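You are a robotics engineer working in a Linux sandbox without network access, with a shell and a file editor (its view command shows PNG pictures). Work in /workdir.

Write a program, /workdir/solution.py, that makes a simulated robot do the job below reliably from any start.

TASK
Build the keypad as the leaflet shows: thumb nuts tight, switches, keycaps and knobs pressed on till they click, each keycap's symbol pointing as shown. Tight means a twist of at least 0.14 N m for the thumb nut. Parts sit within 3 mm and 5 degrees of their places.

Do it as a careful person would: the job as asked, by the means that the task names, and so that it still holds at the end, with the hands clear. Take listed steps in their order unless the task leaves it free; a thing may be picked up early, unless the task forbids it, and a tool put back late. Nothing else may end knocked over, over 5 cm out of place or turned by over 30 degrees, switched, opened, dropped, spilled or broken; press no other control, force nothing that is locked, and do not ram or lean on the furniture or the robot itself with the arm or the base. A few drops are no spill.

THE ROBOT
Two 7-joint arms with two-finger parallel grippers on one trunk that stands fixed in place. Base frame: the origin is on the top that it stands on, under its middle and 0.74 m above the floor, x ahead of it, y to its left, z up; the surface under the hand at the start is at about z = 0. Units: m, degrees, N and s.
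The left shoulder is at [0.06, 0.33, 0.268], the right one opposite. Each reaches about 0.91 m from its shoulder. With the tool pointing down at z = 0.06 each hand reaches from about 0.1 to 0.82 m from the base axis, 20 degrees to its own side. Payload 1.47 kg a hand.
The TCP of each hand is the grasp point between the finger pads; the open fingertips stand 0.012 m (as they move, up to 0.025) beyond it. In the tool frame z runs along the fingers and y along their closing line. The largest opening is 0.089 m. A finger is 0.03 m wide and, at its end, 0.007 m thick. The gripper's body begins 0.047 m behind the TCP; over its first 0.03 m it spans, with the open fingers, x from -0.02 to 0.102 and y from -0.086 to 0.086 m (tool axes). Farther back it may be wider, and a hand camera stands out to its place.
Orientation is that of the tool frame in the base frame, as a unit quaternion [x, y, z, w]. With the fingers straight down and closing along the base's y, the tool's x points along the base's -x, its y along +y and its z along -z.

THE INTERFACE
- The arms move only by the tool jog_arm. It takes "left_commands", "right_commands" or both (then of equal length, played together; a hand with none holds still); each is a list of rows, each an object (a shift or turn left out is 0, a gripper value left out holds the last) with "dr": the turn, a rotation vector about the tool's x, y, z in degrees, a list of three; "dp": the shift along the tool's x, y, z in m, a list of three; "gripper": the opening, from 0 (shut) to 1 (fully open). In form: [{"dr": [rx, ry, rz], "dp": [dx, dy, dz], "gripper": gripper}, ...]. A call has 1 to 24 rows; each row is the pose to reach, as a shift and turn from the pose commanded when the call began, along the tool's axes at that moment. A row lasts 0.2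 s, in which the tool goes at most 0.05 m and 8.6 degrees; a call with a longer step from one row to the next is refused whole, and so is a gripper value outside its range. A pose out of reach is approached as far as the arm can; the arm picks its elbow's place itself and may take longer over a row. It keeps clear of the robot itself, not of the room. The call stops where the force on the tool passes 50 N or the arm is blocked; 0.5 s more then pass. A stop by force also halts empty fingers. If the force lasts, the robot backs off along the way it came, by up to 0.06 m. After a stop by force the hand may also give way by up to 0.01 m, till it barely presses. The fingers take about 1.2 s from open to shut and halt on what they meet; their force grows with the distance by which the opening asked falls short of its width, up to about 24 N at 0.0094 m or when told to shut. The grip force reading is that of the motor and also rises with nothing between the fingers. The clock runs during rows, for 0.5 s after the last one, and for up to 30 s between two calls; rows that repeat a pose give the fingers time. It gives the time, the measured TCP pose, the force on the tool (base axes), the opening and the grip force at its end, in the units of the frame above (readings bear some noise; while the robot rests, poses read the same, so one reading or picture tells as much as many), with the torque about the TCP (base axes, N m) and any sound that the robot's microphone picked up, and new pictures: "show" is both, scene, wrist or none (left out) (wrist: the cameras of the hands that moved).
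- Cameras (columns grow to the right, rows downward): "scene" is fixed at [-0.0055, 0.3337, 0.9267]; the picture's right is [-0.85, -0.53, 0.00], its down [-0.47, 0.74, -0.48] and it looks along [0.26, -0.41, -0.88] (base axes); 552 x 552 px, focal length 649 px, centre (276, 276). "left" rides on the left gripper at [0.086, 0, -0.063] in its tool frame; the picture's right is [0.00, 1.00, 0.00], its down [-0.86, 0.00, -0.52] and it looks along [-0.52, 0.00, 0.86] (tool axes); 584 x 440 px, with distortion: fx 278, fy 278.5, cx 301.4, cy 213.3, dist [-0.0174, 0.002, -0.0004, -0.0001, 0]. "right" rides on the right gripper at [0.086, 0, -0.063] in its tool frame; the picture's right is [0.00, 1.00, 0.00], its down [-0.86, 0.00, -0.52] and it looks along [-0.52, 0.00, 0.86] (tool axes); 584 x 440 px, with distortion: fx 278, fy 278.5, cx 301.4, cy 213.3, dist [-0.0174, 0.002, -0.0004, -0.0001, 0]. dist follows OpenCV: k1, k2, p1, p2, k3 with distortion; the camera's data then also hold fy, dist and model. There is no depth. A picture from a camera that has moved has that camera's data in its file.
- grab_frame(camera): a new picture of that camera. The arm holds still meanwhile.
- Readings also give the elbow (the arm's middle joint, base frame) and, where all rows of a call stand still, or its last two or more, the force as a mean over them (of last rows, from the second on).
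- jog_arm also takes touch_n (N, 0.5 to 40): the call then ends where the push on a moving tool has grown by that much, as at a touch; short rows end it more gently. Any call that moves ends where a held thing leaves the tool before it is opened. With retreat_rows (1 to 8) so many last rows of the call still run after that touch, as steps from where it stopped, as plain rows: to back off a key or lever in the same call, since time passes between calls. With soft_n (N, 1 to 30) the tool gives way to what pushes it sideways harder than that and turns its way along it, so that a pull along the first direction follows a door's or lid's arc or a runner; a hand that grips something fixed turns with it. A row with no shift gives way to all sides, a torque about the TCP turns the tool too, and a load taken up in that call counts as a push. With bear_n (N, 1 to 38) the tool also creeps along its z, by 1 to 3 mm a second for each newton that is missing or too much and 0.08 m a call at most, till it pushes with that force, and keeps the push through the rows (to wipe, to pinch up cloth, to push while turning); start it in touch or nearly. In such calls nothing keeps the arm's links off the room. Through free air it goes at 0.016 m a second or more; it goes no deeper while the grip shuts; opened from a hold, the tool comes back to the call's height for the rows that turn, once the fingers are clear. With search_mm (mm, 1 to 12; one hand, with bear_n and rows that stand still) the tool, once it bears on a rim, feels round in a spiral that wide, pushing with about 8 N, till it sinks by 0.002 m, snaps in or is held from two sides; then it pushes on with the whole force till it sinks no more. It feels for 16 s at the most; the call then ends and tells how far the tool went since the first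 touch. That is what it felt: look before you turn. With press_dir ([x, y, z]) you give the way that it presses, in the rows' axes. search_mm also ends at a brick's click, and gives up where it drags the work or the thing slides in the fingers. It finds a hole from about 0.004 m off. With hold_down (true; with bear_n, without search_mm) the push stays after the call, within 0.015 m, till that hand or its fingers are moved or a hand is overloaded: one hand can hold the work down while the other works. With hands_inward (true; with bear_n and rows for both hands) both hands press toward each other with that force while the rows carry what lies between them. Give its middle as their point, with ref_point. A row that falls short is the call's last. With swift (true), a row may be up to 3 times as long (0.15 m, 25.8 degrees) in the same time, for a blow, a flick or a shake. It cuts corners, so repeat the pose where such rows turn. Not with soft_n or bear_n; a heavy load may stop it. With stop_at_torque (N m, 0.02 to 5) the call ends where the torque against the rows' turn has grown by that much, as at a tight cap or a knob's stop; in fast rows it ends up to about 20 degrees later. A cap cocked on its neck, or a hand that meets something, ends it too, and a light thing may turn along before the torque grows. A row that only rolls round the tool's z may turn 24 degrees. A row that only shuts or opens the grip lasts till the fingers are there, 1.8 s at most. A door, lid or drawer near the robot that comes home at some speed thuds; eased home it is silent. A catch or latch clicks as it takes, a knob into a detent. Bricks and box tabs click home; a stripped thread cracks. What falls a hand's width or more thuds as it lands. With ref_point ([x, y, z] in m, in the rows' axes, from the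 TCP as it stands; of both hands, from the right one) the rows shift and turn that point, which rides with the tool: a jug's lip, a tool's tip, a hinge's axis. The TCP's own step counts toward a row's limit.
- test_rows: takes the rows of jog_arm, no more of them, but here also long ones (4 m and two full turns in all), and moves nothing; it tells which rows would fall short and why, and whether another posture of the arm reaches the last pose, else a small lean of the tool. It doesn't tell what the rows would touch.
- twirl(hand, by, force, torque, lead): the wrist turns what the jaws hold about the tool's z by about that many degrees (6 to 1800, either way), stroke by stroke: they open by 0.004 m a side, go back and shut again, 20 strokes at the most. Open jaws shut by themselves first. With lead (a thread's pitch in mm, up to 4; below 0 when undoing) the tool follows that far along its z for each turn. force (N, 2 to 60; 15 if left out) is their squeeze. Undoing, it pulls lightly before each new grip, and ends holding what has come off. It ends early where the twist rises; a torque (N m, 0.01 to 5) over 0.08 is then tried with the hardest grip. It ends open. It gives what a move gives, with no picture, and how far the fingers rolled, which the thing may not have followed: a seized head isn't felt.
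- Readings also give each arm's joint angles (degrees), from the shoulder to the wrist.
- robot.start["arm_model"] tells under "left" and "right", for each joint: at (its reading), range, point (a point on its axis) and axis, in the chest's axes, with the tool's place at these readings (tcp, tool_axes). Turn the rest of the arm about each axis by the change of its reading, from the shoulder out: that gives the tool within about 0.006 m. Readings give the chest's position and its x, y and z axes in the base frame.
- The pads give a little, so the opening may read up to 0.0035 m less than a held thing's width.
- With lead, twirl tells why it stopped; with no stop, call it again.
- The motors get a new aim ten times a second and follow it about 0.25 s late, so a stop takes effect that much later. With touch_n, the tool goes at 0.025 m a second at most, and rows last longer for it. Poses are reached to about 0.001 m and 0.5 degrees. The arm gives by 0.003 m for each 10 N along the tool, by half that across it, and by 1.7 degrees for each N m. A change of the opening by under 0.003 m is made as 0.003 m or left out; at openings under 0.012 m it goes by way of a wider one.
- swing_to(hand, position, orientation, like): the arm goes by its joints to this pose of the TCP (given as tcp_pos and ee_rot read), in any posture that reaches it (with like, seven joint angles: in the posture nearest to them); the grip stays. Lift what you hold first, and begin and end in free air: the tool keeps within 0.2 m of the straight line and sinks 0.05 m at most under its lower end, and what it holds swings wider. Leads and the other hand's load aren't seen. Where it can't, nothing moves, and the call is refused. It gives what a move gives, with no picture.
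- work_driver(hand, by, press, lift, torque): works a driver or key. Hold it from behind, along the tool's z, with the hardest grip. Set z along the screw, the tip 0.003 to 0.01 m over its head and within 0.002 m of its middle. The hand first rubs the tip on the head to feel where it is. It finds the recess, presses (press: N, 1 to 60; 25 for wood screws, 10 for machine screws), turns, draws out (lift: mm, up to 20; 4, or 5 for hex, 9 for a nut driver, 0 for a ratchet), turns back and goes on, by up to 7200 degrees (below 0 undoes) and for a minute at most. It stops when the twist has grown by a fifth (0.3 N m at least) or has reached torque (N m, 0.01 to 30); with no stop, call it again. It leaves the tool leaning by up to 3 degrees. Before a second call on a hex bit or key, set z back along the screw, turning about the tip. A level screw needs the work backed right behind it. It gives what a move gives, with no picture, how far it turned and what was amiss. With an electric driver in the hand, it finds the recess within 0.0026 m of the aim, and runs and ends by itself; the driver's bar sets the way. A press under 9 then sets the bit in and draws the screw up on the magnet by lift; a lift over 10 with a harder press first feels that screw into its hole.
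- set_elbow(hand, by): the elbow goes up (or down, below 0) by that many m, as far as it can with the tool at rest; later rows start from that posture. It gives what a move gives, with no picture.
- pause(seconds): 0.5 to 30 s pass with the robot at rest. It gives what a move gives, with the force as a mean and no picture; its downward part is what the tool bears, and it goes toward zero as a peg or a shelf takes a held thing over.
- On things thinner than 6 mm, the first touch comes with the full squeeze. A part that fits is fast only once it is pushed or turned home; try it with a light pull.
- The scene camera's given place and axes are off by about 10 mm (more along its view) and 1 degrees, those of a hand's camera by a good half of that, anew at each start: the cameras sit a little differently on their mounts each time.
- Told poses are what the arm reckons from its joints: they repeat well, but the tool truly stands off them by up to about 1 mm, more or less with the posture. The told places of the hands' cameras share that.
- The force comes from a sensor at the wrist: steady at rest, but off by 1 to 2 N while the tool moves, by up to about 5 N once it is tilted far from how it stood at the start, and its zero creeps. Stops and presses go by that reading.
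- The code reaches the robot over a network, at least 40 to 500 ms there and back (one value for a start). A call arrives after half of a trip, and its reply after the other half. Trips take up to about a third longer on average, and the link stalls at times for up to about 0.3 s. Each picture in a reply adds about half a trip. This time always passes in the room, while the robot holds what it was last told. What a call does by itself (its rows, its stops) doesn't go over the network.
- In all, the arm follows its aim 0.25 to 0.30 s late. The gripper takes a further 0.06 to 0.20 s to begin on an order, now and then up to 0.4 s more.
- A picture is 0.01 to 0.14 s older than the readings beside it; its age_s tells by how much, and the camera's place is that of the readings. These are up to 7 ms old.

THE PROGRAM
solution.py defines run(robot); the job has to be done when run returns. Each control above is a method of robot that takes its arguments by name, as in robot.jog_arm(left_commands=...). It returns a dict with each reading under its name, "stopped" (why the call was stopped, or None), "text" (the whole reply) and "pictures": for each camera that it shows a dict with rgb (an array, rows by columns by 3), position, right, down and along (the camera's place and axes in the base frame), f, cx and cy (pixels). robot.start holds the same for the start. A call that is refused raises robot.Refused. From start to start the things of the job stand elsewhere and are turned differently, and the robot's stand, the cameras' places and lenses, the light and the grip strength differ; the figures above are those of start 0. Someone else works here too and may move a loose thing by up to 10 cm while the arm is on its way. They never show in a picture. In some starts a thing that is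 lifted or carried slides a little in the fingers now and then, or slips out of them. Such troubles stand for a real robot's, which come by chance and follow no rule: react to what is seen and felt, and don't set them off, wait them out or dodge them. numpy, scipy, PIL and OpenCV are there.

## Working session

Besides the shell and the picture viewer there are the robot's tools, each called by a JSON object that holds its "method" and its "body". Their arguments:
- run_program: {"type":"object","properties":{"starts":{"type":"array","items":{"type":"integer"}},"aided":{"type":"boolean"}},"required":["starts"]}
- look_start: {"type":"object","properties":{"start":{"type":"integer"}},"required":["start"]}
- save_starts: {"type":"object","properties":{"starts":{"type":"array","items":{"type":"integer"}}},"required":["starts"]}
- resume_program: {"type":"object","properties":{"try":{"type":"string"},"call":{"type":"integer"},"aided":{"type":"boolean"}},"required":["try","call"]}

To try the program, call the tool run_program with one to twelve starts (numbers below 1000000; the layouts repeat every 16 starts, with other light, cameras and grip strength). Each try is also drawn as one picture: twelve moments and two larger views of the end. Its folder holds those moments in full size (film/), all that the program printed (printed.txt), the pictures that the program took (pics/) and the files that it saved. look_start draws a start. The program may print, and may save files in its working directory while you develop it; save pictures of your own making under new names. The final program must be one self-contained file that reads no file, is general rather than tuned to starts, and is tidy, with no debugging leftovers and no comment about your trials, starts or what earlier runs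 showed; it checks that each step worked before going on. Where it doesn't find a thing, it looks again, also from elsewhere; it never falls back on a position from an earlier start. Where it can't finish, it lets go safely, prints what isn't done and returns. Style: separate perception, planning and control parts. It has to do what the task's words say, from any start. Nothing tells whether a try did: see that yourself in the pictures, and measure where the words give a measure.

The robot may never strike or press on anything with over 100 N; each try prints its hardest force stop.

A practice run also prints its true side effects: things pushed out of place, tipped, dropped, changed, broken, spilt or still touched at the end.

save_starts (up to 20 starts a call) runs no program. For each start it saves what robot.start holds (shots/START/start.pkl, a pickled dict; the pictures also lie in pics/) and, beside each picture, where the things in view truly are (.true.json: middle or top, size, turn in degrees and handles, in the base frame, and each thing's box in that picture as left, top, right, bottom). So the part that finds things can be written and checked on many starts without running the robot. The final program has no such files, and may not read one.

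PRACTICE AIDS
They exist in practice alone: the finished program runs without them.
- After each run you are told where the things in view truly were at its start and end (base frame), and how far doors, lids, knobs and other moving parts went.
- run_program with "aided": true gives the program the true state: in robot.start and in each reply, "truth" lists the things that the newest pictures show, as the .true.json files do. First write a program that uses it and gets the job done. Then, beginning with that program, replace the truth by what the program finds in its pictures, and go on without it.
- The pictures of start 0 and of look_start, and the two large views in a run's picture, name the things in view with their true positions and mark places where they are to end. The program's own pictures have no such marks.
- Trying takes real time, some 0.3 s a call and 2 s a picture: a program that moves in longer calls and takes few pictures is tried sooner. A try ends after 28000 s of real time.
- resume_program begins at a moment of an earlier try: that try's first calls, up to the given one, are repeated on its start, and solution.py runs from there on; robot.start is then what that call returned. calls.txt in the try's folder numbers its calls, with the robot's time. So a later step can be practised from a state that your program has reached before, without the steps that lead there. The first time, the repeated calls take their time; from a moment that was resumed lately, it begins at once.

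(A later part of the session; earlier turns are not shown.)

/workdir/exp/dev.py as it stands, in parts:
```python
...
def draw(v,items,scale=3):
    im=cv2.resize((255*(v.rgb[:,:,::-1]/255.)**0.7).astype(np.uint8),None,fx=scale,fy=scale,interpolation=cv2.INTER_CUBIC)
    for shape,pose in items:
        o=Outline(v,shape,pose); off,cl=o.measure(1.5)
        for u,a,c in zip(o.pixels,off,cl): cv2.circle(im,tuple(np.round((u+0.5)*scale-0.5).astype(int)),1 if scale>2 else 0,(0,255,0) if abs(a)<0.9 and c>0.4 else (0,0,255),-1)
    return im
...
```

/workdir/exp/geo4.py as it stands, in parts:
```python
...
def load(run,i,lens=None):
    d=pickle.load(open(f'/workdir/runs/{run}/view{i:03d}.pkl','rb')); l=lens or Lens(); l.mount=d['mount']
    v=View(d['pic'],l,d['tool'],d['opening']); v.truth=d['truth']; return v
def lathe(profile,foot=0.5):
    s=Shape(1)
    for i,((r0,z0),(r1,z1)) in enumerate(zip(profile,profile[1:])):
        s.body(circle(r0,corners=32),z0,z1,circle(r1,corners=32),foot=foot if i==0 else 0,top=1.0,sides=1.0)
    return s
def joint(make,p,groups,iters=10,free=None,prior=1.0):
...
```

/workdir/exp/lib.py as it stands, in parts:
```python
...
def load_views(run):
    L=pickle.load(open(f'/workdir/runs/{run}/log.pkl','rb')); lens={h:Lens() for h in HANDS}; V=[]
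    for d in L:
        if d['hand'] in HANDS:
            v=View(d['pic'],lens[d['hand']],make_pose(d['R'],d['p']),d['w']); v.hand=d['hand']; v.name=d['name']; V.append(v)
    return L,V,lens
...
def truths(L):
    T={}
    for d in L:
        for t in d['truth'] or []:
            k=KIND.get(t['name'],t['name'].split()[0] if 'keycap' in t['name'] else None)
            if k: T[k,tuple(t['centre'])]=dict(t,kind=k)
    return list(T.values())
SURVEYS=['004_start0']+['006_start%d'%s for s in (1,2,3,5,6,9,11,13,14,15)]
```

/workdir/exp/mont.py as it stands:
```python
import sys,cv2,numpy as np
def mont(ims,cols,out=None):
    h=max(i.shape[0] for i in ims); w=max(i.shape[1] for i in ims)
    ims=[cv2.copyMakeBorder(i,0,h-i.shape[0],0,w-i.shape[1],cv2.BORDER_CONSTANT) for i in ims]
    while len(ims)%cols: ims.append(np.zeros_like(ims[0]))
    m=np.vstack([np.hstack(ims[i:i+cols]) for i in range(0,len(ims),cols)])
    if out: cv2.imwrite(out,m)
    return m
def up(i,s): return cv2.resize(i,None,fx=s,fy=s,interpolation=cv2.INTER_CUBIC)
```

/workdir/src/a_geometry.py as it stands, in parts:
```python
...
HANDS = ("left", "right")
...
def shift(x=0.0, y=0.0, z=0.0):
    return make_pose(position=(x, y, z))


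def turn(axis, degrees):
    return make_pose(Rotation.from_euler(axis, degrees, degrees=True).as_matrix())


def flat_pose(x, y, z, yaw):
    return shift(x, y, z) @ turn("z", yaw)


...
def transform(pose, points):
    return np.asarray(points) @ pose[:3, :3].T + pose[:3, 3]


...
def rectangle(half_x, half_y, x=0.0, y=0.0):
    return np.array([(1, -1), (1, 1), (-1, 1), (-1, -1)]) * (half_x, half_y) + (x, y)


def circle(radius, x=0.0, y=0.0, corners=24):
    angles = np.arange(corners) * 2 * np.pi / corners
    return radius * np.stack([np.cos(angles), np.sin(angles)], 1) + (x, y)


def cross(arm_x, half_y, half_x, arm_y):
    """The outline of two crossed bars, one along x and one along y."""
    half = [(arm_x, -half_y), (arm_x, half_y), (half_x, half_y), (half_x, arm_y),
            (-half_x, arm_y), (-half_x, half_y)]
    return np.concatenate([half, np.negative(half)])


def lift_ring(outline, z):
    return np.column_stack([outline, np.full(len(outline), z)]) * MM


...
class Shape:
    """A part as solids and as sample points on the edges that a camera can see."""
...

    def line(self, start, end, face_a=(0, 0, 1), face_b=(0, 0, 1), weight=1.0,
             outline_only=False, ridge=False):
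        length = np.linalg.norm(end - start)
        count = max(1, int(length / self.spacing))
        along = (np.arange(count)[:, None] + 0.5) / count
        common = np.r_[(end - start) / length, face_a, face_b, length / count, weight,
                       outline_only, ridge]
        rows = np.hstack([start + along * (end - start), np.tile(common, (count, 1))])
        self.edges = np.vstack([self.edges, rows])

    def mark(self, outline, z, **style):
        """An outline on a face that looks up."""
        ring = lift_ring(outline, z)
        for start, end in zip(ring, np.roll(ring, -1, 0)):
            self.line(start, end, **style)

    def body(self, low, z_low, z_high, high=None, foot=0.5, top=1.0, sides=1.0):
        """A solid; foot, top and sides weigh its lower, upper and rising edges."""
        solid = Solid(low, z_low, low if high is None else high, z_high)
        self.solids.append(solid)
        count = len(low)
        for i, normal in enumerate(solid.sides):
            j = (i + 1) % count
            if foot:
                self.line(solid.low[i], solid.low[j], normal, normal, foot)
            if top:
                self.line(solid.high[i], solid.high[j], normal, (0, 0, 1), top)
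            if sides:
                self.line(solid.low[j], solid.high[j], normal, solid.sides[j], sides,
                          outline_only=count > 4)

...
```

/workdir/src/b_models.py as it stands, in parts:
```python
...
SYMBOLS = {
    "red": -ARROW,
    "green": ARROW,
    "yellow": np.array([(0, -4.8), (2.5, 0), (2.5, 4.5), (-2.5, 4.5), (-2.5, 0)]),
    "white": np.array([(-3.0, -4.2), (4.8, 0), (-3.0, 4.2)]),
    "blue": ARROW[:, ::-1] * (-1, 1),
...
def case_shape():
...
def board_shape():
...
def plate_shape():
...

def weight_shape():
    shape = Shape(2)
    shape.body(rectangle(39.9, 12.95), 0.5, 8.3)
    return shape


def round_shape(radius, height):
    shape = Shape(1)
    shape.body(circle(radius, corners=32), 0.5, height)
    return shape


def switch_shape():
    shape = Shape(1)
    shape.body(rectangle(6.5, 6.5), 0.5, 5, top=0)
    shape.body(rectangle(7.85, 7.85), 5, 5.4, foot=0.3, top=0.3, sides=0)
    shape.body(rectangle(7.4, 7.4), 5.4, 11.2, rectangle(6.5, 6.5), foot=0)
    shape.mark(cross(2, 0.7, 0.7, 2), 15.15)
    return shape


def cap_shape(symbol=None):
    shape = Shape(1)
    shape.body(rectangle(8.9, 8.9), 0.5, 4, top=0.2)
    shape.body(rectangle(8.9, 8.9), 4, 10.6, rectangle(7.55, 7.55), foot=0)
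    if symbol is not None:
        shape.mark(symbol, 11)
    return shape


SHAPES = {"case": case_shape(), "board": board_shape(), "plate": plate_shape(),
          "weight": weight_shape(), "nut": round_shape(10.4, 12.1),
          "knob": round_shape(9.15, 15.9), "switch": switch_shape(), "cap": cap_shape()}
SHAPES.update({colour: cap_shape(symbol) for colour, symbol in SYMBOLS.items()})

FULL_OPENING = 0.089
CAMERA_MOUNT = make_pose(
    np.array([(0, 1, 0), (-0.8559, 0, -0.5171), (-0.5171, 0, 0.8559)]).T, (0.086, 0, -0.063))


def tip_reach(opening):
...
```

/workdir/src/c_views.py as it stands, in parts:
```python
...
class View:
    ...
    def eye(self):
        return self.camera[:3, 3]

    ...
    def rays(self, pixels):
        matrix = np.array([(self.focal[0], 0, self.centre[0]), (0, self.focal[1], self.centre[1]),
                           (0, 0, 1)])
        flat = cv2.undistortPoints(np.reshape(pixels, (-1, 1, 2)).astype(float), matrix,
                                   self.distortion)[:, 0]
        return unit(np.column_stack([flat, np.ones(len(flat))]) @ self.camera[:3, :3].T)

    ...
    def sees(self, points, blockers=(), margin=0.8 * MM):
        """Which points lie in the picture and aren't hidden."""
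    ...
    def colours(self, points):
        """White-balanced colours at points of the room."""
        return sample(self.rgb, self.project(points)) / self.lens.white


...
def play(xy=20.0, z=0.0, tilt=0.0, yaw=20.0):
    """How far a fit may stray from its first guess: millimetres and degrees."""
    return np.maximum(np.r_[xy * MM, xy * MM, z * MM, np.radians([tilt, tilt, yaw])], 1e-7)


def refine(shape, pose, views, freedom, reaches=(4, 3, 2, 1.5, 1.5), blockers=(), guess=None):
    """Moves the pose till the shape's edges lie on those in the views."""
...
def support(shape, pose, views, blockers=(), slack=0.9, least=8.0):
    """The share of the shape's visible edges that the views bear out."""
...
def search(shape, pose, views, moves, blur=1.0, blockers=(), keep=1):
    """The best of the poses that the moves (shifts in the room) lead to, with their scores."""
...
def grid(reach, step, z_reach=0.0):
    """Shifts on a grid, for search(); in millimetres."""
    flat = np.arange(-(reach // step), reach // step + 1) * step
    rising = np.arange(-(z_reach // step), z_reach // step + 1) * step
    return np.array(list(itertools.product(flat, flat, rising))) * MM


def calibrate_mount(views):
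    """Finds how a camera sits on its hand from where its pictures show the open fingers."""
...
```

View /workdir/v/a.png

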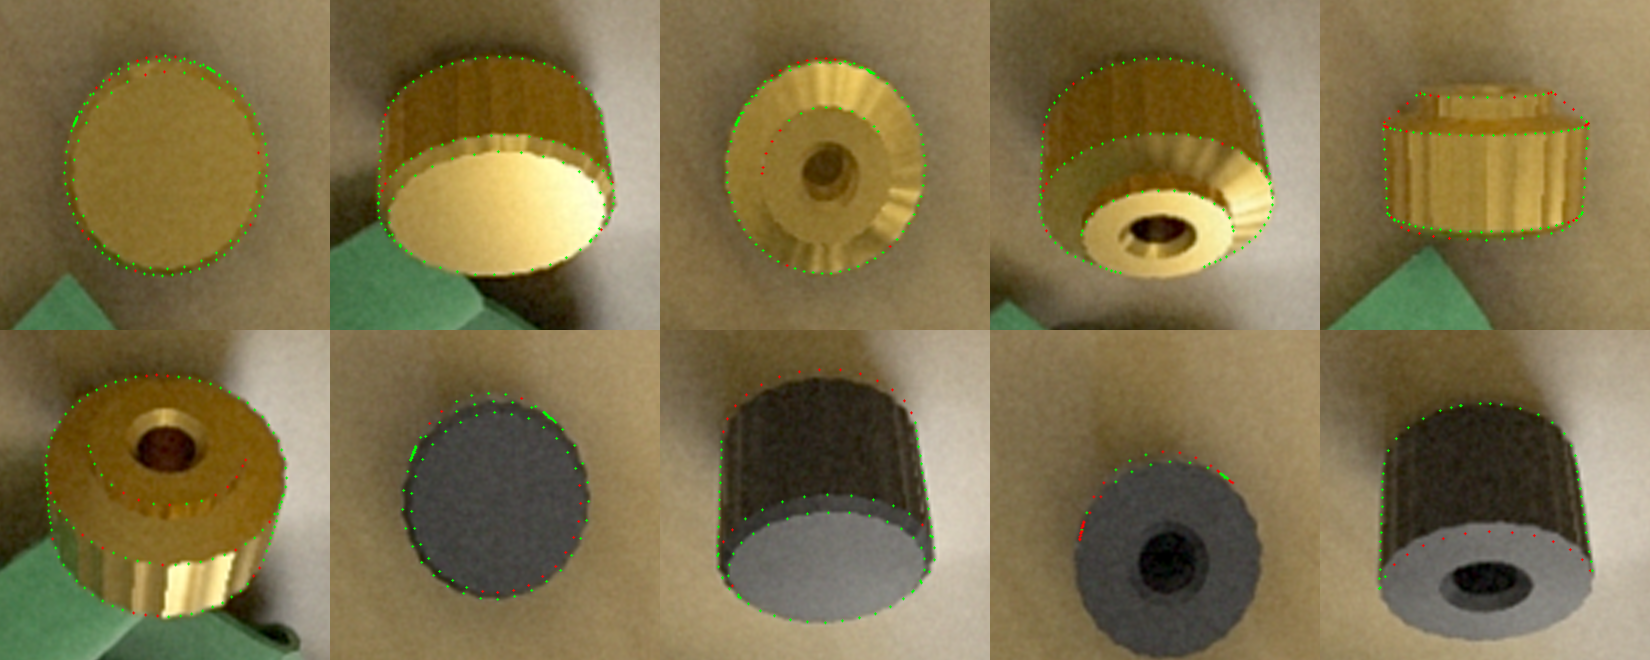

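```bash
cd /workdir && sed -i 's/self.line(solid.low\[i\], solid.low\[j\], normal, normal, foot)/self.line(solid.low[i], solid.low[j], normal, (0, 0, -1), foot)/' src/a_geometry.py && cat > exp/geo5.py <<'EOF'
from geo4 import *
import json
for s in (0,3,7):
    for f in glob.glob(f'/workdir/shots/{s}/**/*.true.json',recursive=True):
        d=json.load(open(f)); d=d if isinstance(d,list) else d.get('things',d)
        print([ (t['name'],t['size']) for t in d if isinstance(t,dict) and 'knob' in t.get('name','')])
R='020_start10'; L=lambda *I:[load(R,i) for i in I]
def start(sh,pose,V,fr):
    pose=search(sh,pose,V,grid(10,1,2))[0][1]; return refine(sh,pose,V,fr)
nut=lambda p: lathe([(p[0],0),(p[0],p[1]),(p[2],p[3]),(p[2],p[4]),(p[5],p[6])],1)
p=[7,2,10.9,3,12,10,13]; sh=nut(p); fr=play(5,2,0,0)
groups=[dict(views=L(22,23),pose=flat_pose(.286,.246,0,0),play=fr),dict(views=L(28,29),pose=flat_pose(.28,.233,.013,0)@turn('x',180),play=fr)]
for G in groups: G['pose']=start(sh,G['pose'],G['views'],fr)
V=L(25,26); best=max(((support(sh,q,V),q) for yaw in range(0,360,15) for q in [start(sh,flat_pose(.289,.244,.011,yaw)@turn('x',90)@shift(z=-.0065),V,play(5,2,0,10))]),key=lambda t:t[0]); groups.append(dict(views=V,pose=best[1],play=play(5,2,2,10)))
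p=joint(nut,p,groups,prior=0.5); print('nut',p,[G['pose'][:3,3]*1e3 for G in groups]); ims=[draw(v,[(nut(p),G['pose'])],3,(330,330)) for G in groups for v in G['views']]
knob=lambda p: lathe([(p[0],0),(p[0],p[1]),(p[2],p[3])],1)
p=[9.8,14,9,15]; sh=knob(p); groups=[]
def at(v,px,z):
    r=v.rays(np.array([px],float))[0]; return v.eye+r*(z-v.eye[2])/r[2]
V=L(31,32); c=at(V[1],(180+277/2,130+150/2),.008); groups.append(dict(views=V,pose=start(sh,flat_pose(*c[:2],0,0),V,fr),play=fr))
V=L(37,38); c=at(V[1],(180+279/2,130+160/2),.008); groups.append(dict(views=V,pose=start(sh,flat_pose(*c[:2],.015,0)@turn('x',180),V,fr),play=fr))
p=joint(knob,p,groups); print('knob',p,[G['pose'][:3,3]*1e3 for G in groups]); ims+=[draw(v,[(knob(p),G['pose'])],3,(330,330)) for G in groups for v in G['views']]
def sw(p):
    shape=Shape(1)
    shape.body(rectangle(p[0],p[0]),0,p[1],top=0,foot=1)
    shape.body(rectangle(p[2],p[2]),p[1],p[3],foot=0.5,top=0.5,sides=0)
    shape.body(rectangle(p[4],p[4]),p[3],p[5],rectangle(p[6],p[6]),foot=0)
    return shape
p=[6.9,5,7.8,5.6,7.4,11.2,6.5]; sh=sw(p); groups=[]
V=L(4,5); fr=play(5,2,0,5); groups.append(dict(views=V,pose=start(sh,flat_pose(.376,.195,0,-120),V,fr),play=fr))
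for V,c,tl in ((L(7,8),(.374,.194,.008),74),(L(10,11),(.376,.195,.007),144)):
    best=max(((support(sh,q,V),q) for yaw in range(60,420,90) for q in [start(sh,flat_pose(*c,yaw)@turn('x',tl)@shift(z=-.0076),V,play(5,2,1,10))]),key=lambda t:t[0]); groups.append(dict(views=V,pose=best[1],play=play(5,2,2,10)))
p=joint(sw,p,groups,prior=0.5); print('switch',p,[G['pose'][:3,3]*1e3 for G in groups]); ims+=[draw(v,[(sw(p),G['pose'])],4,(330,330)) for G in groups for v in G['views']]
def cap(p):
    shape=Shape(1)
    shape.body(rectangle(p[0],p[0]),0,p[1],top=0.2,foot=1)
    shape.body(rectangle(p[0],p[0]),p[1],p[2],rectangle(p[3],p[3]),foot=0)
    shape.mark(SYMBOLS['purple'],p[4])
    return shape
p=[8.9,4,10.6,7.55,11]; sh=cap(p); groups=[]
V=L(13,14); c=at(V[1],(180+275/2,130+145/2),.006); best=max(((support(sh,q,V),q) for yaw in range(60,420,90) for q in [start(sh,flat_pose(*c[:2],0,yaw),V,fr)]),key=lambda t:t[0]); groups.append(dict(views=V,pose=best[1],play=fr))
V=L(16,17); c=at(V[1],(180+187/2,130+215/2),.006); best=max(((support(sh,q,V),q) for yaw in range(0,90,10) for q in [start(sh,flat_pose(*c[:2],.011,yaw)@turn('x',180),V,fr)]),key=lambda t:t[0]); groups.append(dict(views=V,pose=best[1],play=fr))
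p=joint(cap,p,groups,prior=0.5); print('cap',p,[G['pose'][:3,3]*1e3 for G in groups]); ims+=[draw(v,[(cap(p),G['pose'])],4,(330,330)) for G in groups for v in G['views']]
mont(ims,5,'/workdir/v/a.png')
EOF
cd exp && python3 geo5.py
```

```text
[]
[]
[]
[]
[]
[]
[]
[]
[]
nut [ 6.93  1.99 10.89  3.   12.04  9.92 13.09] [array([285.74, 245.8 ,   0.12]), array([279.85, 232.85,  13.41]), array([285.08, 238.62,  10.75])]
knob [ 9.88 13.93  8.91 14.95] [array([249.58, 289.48,   0.5 ]), array([250.43, 291.33,  15.16])]
switch [ 6.95  5.4   7.73  6.03  7.35 11.51  6.6 ] [array([375.59, 194.5 ,  -0.27]), array([370.47, 187.9 ,   5.91]), array([373.16, 191.55,  12.14])]
cap [ 8.78  4.15 10.26  7.72 10.88] [array([330.28, 220.23,   0.92]), array([350.99, 228.25,  11.18])]
```

View /workdir/v/a.png

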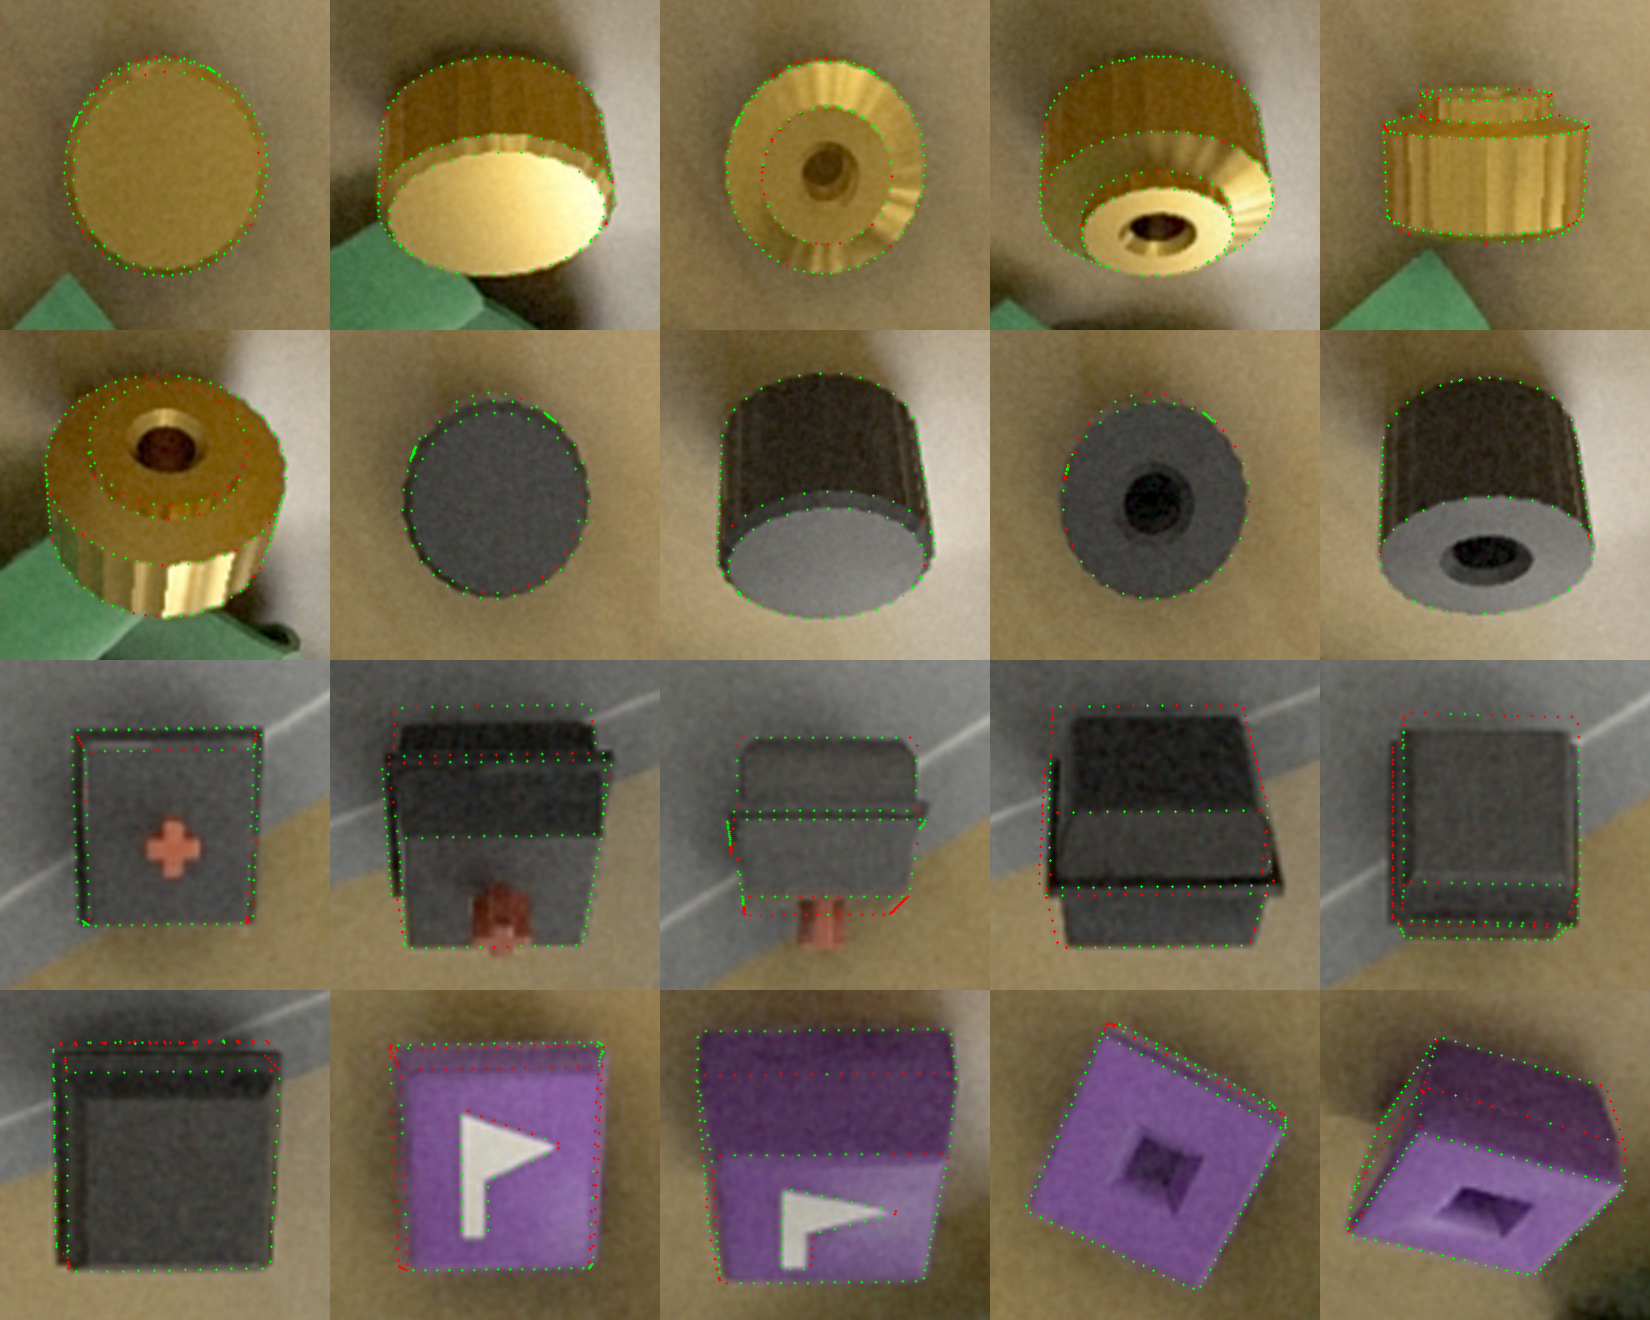

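```bash
cd /workdir && cat > exp/geo6.py <<'EOF'
from geo4 import *
R='020_start10'; L=lambda *I:[load(R,i) for i in I]
def start(sh,pose,V,fr):
    pose=search(sh,pose,V,grid(6,1,2))[0][1]; return refine(sh,pose,V,fr)
def sw(p):
    shape=Shape(1)
    shape.body(rectangle(p[7],p[7]),0,p[8],rectangle(p[0],p[0]),top=0.5,foot=1)
    shape.body(rectangle(p[0],p[0]),p[8],p[1],top=0,foot=0)
    shape.body(rectangle(p[2],p[2]),p[1],p[3],foot=0.5,top=0.5,sides=0)
    shape.body(rectangle(p[4],p[4]),p[3],p[5],rectangle(p[6],p[6]),foot=0)
    shape.body(rectangle(1.4,1.4),p[5],p[9],foot=0,top=0,sides=0)
    shape.mark(cross(2, 0.65, 0.65, 2), p[9])
    return shape
p=[6.9,5,7.8,5.5,7.3,11.2,6.5,5.7,1.5,15.2]; sh=sw(p); groups=[]
V=L(4,5); fr=play(5,2,0,5); groups.append(dict(views=V,pose=start(sh,flat_pose(.376,.195,0,-120),V,fr),play=fr))
for V,c,tl in ((L(7,8),(.374,.194,.008),74),(L(10,11),(.376,.195,.007),144)):
    C=[(support(sh,q,V),q) for yaw in range(60,420,90) for q in [start(sh,flat_pose(*c,yaw)@turn('x',tl)@shift(z=-.0076),V,play(5,2,3,10))]]; print([round(c[0],2) for c in C])
    best=max(C,key=lambda t:t[0]); groups.append(dict(views=V,pose=best[1],play=play(5,2,4,10)))
p=joint(sw,p,groups,prior=0.5); print('switch',p,[(G['pose'][:3,3]*1e3,np.degrees(np.arccos(G['pose'][2,2]))) for G in groups]); ims=[draw(v,[(sw(p),G['pose'])],5,(400,400)) for G in groups for v in G['views']]
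mont(ims,3,'/workdir/v/a.png')
EOF
cd exp && python3 geo6.py
```

```text
[np.float64(0.24), np.float64(0.49), np.float64(0.23), np.float64(0.39)]
[np.float64(0.29), np.float64(0.5), np.float64(0.32), np.float64(0.42)]
switch [ 7.02  4.78  7.76  5.71  6.94 11.04  6.56  5.86  1.87 14.93] [(array([375.55, 194.56,   0.19]), np.float64(1.7075472925031877e-06)), (array([370.09, 188.11,   6.45]), np.float64(74.2924258747643)), (array([373.1 , 191.51,  13.14]), np.float64(143.73840831548918))]
```

View /workdir/v/a.png

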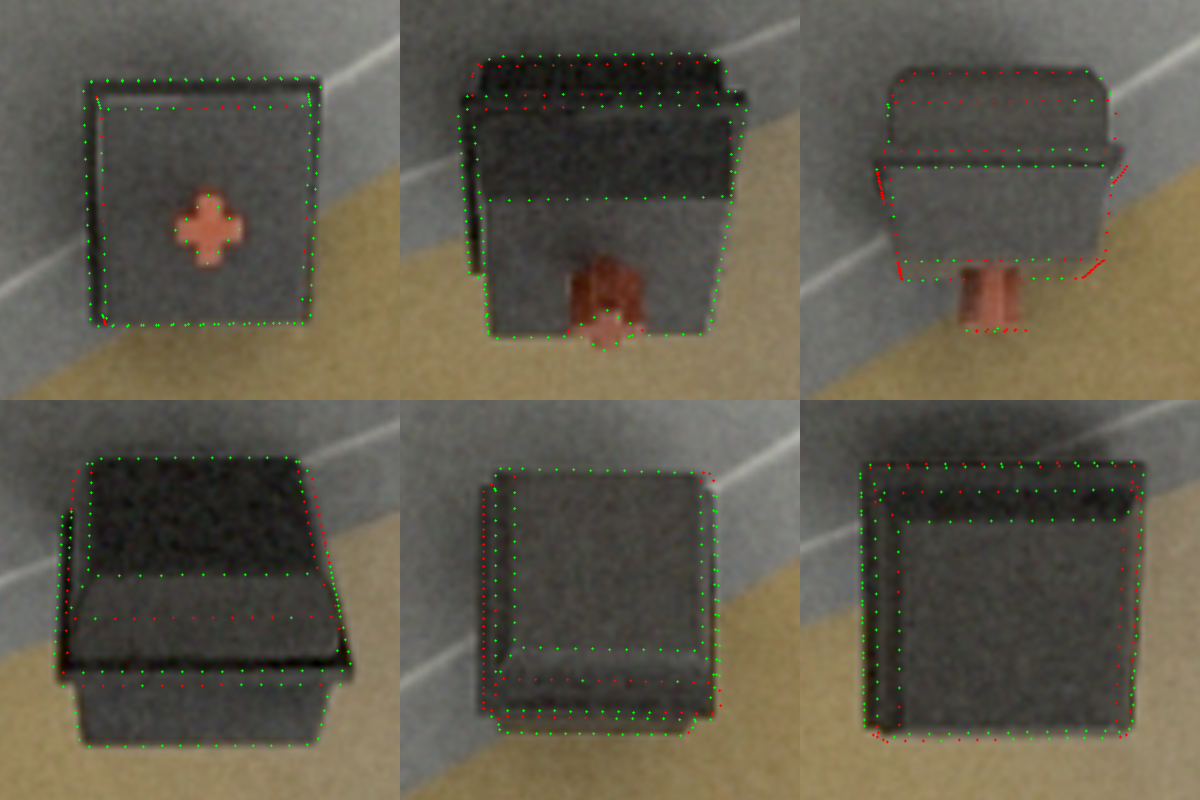

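```bash
cd /workdir
cat > exp/sv.py <<'EOF'
from lib import *
ims=[]
for run,idx in (('006_start6',(1,3,6,10)),('006_start11',(2,4,9,12)),('006_start14',(2,5,11,14))):
    L,V,lens=load_views(run); print(len(V),[v.name for v in V][:3])
    for i in idx: ims.append(cv2.resize((255*(V[i].rgb[:,:,::-1]/255.)**0.7).astype(np.uint8),None,fx=0.85,fy=0.85,interpolation=cv2.INTER_AREA))
mont(ims,4,'/workdir/v/a.png')
for run in SURVEYS:
    L,V,lens=load_views(run); T=truths(L)
    print(run,len(T),[(t['kind'],t['centre'][2],t['tilt']) for t in T if t['tilt']>1 or (t['centre'][2]>0.012 and t['kind'] not in('case',))])
EOF
cd exp && python3 sv.py
```

```text
16 ['survey', 'survey', 'survey']
16 ['survey', 'survey', 'survey']
16 ['survey', 'survey', 'survey']
004_start0 17 [('board', 0.027, 0), ('plate', 0.016, 0)]
006_start1 16 [('plate', 0.016, 0)]
006_start2 16 [('board', 0.023, 5), ('plate', 0.016, 0)]
006_start3 18 [('board', 0.02, 7), ('plate', 0.016, 0)]
006_start5 16 [('board', 0.02, 6), ('plate', 0.016, 0)]
006_start6 17 [('board', 0.019, 20), ('plate', 0.016, 0)]
006_start9 16 [('board', 0.022, 7), ('plate', 0.016, 0)]
006_start11 16 [('board', 0.019, 0), ('plate', 0.016, 0)]
006_start13 18 [('board', 0.018, 9), ('plate', 0.016, 0)]
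006_start14 16 [('board', 0.014, 2), ('plate', 0.016, 0)]
006_start15 20 [('board', 0.018, 18), ('plate', 0.016, 0)]
```

View /workdir/v/a.png

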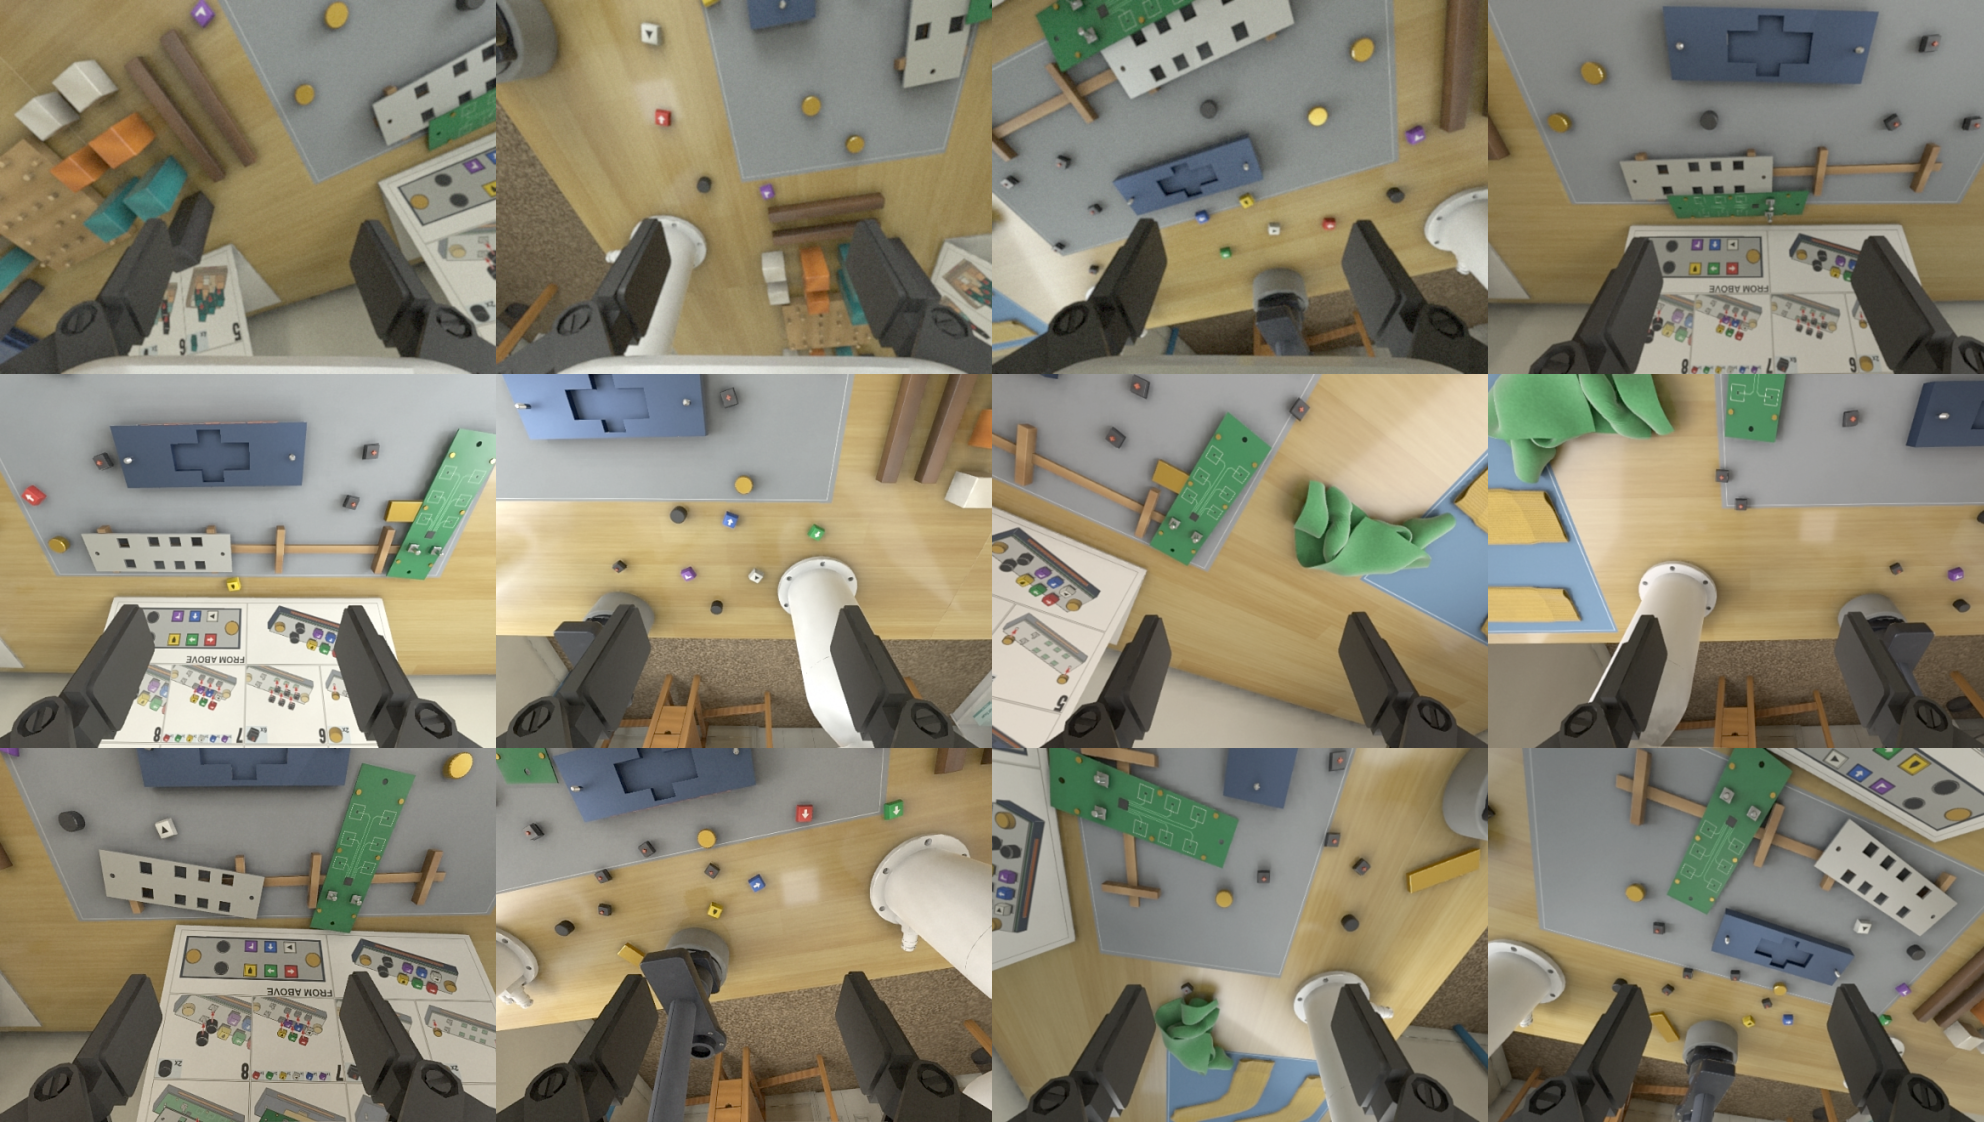

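```bash
cd /workdir && python3 - <<'EOF'
import re
s=open('src/b_models.py').read()
a=s.index('def weight_shape'); b=s.index('FULL_OPENING =')
s=s[:a]+'''def weight_shape():
    shape = Shape(2)
    shape.body(rectangle(39.9, 12.95), 0.5, 8.3)
    return shape


def round_shape(profile, bore):
    """A turned part, by its radii and heights from the foot up."""
    shape = Shape(1)
    for (r_low, z_low), (r_high, z_high) in zip(profile, profile[1:]):
        shape.body(circle(r_low), z_low, z_high, circle(r_high), foot=float(z_low == 0))
    shape.mark(circle(bore, corners=12), 0, up=-1)
    return shape


def switch_shape():
    shape = Shape(1)
    shape.body(rectangle(5.8, 5.8), 0, 1.6, rectangle(6.9, 6.9), top=0.3)
    shape.body(rectangle(6.9, 6.9), 1.6, 5, foot=0, top=0)
    shape.body(rectangle(7.8, 7.8), 5, 5.6, foot=0.3, top=0.3, sides=0)
    shape.body(rectangle(7.2, 7.2), 5.6, 11.1, rectangle(6.5, 6.5), foot=0)
    shape.body(circle(2, corners=4), 11.1, 15, foot=0, top=0, sides=0.5)
    shape.mark(cross(2, 0.7, 0.7, 2), 15)
    return shape


def cap_shape(symbol=None):
    shape = Shape(1)
    shape.body(rectangle(8.9, 8.9), 0.2, 4, top=0.1)
    shape.body(rectangle(8.9, 8.9), 4, 10.6, rectangle(7.55, 7.55), foot=0)
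    shape.mark(rectangle(3.3, 3.3), 0.2, up=-1)
    if symbol is not None:
        shape.mark(symbol, 11)
    return shape


SHAPES = {"case": case_shape(), "board": board_shape(), "plate": plate_shape(),
          "weight": weight_shape(), "switch": switch_shape(), "cap": cap_shape(),
          "nut": round_shape(((6.95, 0), (6.95, 2), (10.9, 3), (10.9, 12), (9.9, 13)), 3.4),
          "knob": round_shape(((9.9, 0), (9.9, 14), (8.9, 15)), 4.2)}
SHAPES.update({colour: cap_shape(symbol) for colour, symbol in SYMBOLS.items()})

'''+s[b:]
open('src/b_models.py','w').write(s)
s=open('src/a_geometry.py').read()
s=s.replace('''    def mark(self, outline, z, **style):
        """An outline on a face that looks up."""
        ring = lift_ring(outline, z)
        for start, end in zip(ring, np.roll(ring, -1, 0)):
            self.line(start, end, **style)''','''    def mark(self, outline, z, up=1, **style):
        """An outline on a level face."""
        ring = lift_ring(outline, z)
        for start, end in zip(ring, np.roll(ring, -1, 0)):
            self.line(start, end, (0, 0, up), (0, 0, up), **style)''')
s=s.replace("def line(self, start, end, face_a=(0, 0, 1), face_b=(0, 0, 1), weight=1.0,\n             outline_only=False, ridge=False):","def line(self, start, end, face_a, face_b, weight=1.0, outline_only=False, ridge=False):")
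open('src/a_geometry.py','w').write(s)
EOF
cat > exp/prep.py <<'EOF'
from lib import *
# cache: calibrated survey views + truths
out={}
for run in SURVEYS:
    L,V,lens=load_views(run); T=truths(L)
    for h in HANDS:
        q=calibrate_mount([v for v in V if v.hand==h and v.opening>0.088][:8])
    out[run]=dict(mount={h:lens[h].mount for h in HANDS},T=T); print(run,len(V),q,sorted(t['kind'] for t in T))
pickle.dump(out,open('/workdir/exp/prep.pkl','wb'))
EOF
cat >> exp/lib.py <<'EOF'
def survey(run):
    P=pickle.load(open('/workdir/exp/prep.pkl','rb'))[run]; L,V,lens=load_views(run)
    for h in HANDS: lens[h].mount=P['mount'][h]
    return V,P['T']
EOF
cd exp && python3 prep.py && cat > col.py <<'EOF'
from lib import *
S={}
for run in SURVEYS:
    V,T=survey(run)
    for h in HANDS:
        W=[v for v in V if v.hand==h]
        g=np.array([(x,y,0) for x in np.arange(0.2,0.38,0.01) for y in np.arange(-0.2,0.15,0.01)])
        c=np.vstack([v.colours(g[v.sees(g)]) for v in W]); W[0].lens.white=np.median(c,0)
        print(run,h,W[0].lens.white,[int(np.median(v.colours(g[v.sees(g)]))*100) for v in W if v.sees(g).sum()>50])
        g=np.array([(x,y,0) for x in np.arange(0.0,0.12,0.01) for y in np.arange(-0.22,0.22,0.01)])
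        for v in W:
            if v.sees(g).sum()>50: S.setdefault('wood',[]).append(np.median(v.colours(g[v.sees(g)]),0))
            for t in T:
                k=t['kind']; top={'case':0.02,'plate':0.017,'board':t['centre'][2]-0.0075,'weight':0.009,'nut':0.013,'knob':0.015,'switch':0.011}.get(k,0.011)
                loc={'case':[(x,y) for x in(-60,60) for y in(-20,20)],'plate':[(x,0) for x in range(-60,60,20)],'board':[(x,0) for x in range(-70,70,10)],'weight':[(x,0) for x in range(-30,31,10)]}.get(k,circle(5.5,corners=12))
                p=transform(flat_pose(*t['centre'][:2],top,t['yaw']),lift_ring(np.array(loc),0))
                if v.sees(p).all() and np.linalg.norm(v.eye-p[0])<0.42: S.setdefault(k,[]).append(np.median(v.colours(p),0))
for k,c in S.items():
    c=np.array(c); l=np.log(c+0.03); f=np.c_[l[:,0]-l[:,1],l[:,2]-l[:,1],l.mean(1)]
    print(k.ljust(7),len(c),'R-G',np.percentile(f[:,0],[5,25,50,75,95]),'B-G',np.percentile(f[:,1],[5,25,50,75,95]),'L',np.percentile(f[:,2],[5,25,50,75,95]))
EOF
python3 col.py
```

```text
004_start0 16 0.9514591651189673 ['blue', 'board', 'case', 'green', 'nut', 'nut', 'plate', 'red', 'switch', 'switch', 'switch', 'switch', 'switch', 'switch', 'weight', 'white', 'yellow']
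006_start1 16 0.9452096074178408 ['board', 'case', 'green', 'nut', 'nut', 'plate', 'red', 'switch', 'switch', 'switch', 'switch', 'switch', 'switch', 'weight', 'white', 'yellow']
006_start2 16 0.9562536091105531 ['board', 'case', 'green', 'nut', 'nut', 'plate', 'red', 'switch', 'switch', 'switch', 'switch', 'switch', 'switch', 'weight', 'white', 'yellow']
006_start3 16 0.9520597659924044 ['board', 'case', 'green', 'knob', 'nut', 'nut', 'plate', 'purple', 'red', 'switch', 'switch', 'switch', 'switch', 'switch', 'switch', 'weight', 'white', 'yellow']
006_start5 16 0.9587557771136179 ['board', 'case', 'green', 'nut', 'nut', 'plate', 'red', 'switch', 'switch', 'switch', 'switch', 'switch', 'switch', 'weight', 'white', 'yellow']
006_start6 16 0.9434318950948428 ['blue', 'board', 'case', 'green', 'nut', 'nut', 'plate', 'red', 'switch', 'switch', 'switch', 'switch', 'switch', 'switch', 'weight', 'white', 'yellow']
006_start9 16 0.953313643283355 ['board', 'case', 'green', 'nut', 'nut', 'plate', 'red', 'switch', 'switch', 'switch', 'switch', 'switch', 'switch', 'weight', 'white', 'yellow']
006_start11 16 0.9519207647510054 ['board', 'case', 'green', 'nut', 'nut', 'plate', 'red', 'switch', 'switch', 'switch', 'switch', 'switch', 'switch', 'weight', 'white', 'yellow']
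006_start13 16 0.9556943234326588 ['blue', 'board', 'case', 'green', 'nut', 'nut', 'plate', 'purple', 'red', 'switch', 'switch', 'switch', 'switch', 'switch', 'switch', 'weight', 'white', 'yellow']
006_start14 16 0.9503252713981204 ['board', 'case', 'green', 'nut', 'nut', 'plate', 'red', 'switch', 'switch', 'switch', 'switch', 'switch', 'switch', 'weight', 'white', 'yellow']
006_start15 16 0.9581174315875088 ['blue', 'board', 'case', 'green', 'knob', 'knob', 'nut', 'nut', 'plate', 'purple', 'red', 'switch', 'switch', 'switch', 'switch', 'switch', 'switch', 'weight', 'white', 'yellow']
004_start0 left [110.13 112.91 113.59] [108, 92, 93, 99, 97, 102, 107]
004_start0 right [106.83 113.73 116.19] [89, 97, 107, 101, 108, 90, 94]
006_start1 left [83.74 87.25 82.58] [107, 109, 94, 104, 105, 94, 103]
006_start1 right [92.94 91.6  82.36] [67, 99, 95, 101, 112, 96, 103]
006_start2 left [109.27 108.01  94.64] [121, 85, 110, 105, 98, 103, 96]
006_start2 right [153.13 155.74 149.13] [95, 104, 93, 101, 99, 100, 103]
006_start3 left [107.09 109.52 104.64] [104, 99, 99, 105, 103, 97, 95]
006_start3 right [ 98.21 104.04 100.23] [69, 94, 87, 101, 112, 107, 99]
006_start5 left [123.2  127.84 125.62] [110, 91, 116, 107, 96, 97, 99]
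006_start5 right [125.4  136.98 139.3 ] [101, 100, 98, 97, 95, 109, 94]
006_start6 left [100.08 101.71  95.5 ] [108, 92, 84, 85, 119, 105, 106]
006_start6 right [102.86 107.52 103.16] [105, 91, 102, 99, 103, 97, 104]
006_start9 left [117.   117.47 113.06] [100, 98, 81, 95, 102, 107, 100]
006_start9 right [116.34 115.72 114.76] [99, 93, 106, 110, 106, 94, 105]
006_start11 left [113.59 112.15 108.  ] [109, 93, 115, 104, 108, 91, 94]
006_start11 right [128.91 133.08 131.62] [75, 98, 86, 113, 118, 102, 92]
006_start13 left [68.23 88.54 73.81] [95, 102, 94, 77, 78, 110, 101]
006_start13 right [ 95.81 106.06 106.03] [116, 91, 101, 106, 96, 85, 110]
006_start14 left [84.08 95.54 89.86] [87, 98, 93, 99, 72, 104, 105]
006_start14 right [95.18 98.38 93.94] [109, 95, 92, 102, 87, 98, 108]
006_start15 left [100.17  93.62  84.72] [95, 99, 94, 76, 110, 97, 106]
006_start15 right [107.76  99.72  92.45] [108, 91, 102, 103, 99, 97, 103]
switch  397 R-G [0.01 0.03 0.06 0.11 0.26] B-G [-0.13 -0.05 -0.01  0.02  0.06] L [-0.78 -0.64 -0.52 -0.33  0.05]
wood    110 R-G [0.18 0.2  0.2  0.22 0.32] B-G [-0.54 -0.51 -0.49 -0.46 -0.39] L [-0.23 -0.1  -0.    0.06  0.19]
weight  52 R-G [-0.41  0.23  0.28  0.3   0.53] B-G [-1.13 -1.02 -0.95 -0.88 -0.27] L [-0.55 -0.3  -0.09  0.15  0.61]
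case    69 R-G [-0.2  -0.19 -0.17 -0.15 -0.06] B-G [0.25 0.27 0.29 0.31 0.33] L [-0.84 -0.65 -0.46 -0.34 -0.02]
board   54 R-G [-0.89 -0.77 -0.7  -0.56 -0.31] B-G [-0.57 -0.51 -0.49 -0.42 -0.21] L [-0.63 -0.5  -0.42 -0.29  0.13]
plate   63 R-G [-0.67  0.02  0.04  0.06  0.15] B-G [-0.45 -0.09 -0.07 -0.05  0.  ] L [-0.44  0.13  0.26  0.35  0.49]
nut     140 R-G [0.2  0.26 0.29 0.3  0.37] B-G [-1.12 -1.06 -1.02 -0.97 -0.8 ] L [-0.58 -0.34 -0.16  0.06  0.41]
red     62 R-G [0.73 0.9  1.01 1.12 1.27] B-G [-0.29 -0.13 -0.11 -0.09  0.01] L [-0.44 -0.3  -0.22 -0.1   0.01]
white   69 R-G [-0.01  0.02  0.03  0.04  0.09] B-G [-0.07 -0.06 -0.05 -0.03 -0.01] L [0.45 0.53 0.61 0.65 0.75]
blue    25 R-G [-0.47 -0.39 -0.27 -0.18 -0.09] B-G [0.42 0.55 0.64 0.67 0.8 ] L [-0.23 -0.15  0.02  0.16  0.34]
green   64 R-G [-0.88 -0.81 -0.74 -0.58 -0.5 ] B-G [-0.7  -0.67 -0.63 -0.55 -0.43] L [-0.41 -0.32 -0.25 -0.11 -0.02]
yellow  62 R-G [-0.58  0.14  0.17  0.19  0.21] B-G [-1.47 -1.32 -1.21 -1.12 -0.35] L [-0.19  0.01  0.08  0.15  0.32]
knob    22 R-G [0.02 0.02 0.03 0.04 0.05] B-G [-0.04 -0.03 -0.02 -0.01 -0.  ] L [-0.91 -0.77 -0.68 -0.6  -0.48]
purple  21 R-G [0.4  0.46 0.48 0.52 0.69] B-G [0.63 0.67 0.74 0.78 0.83] L [-0.03 -0.01  0.04  0.08  0.13]
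```

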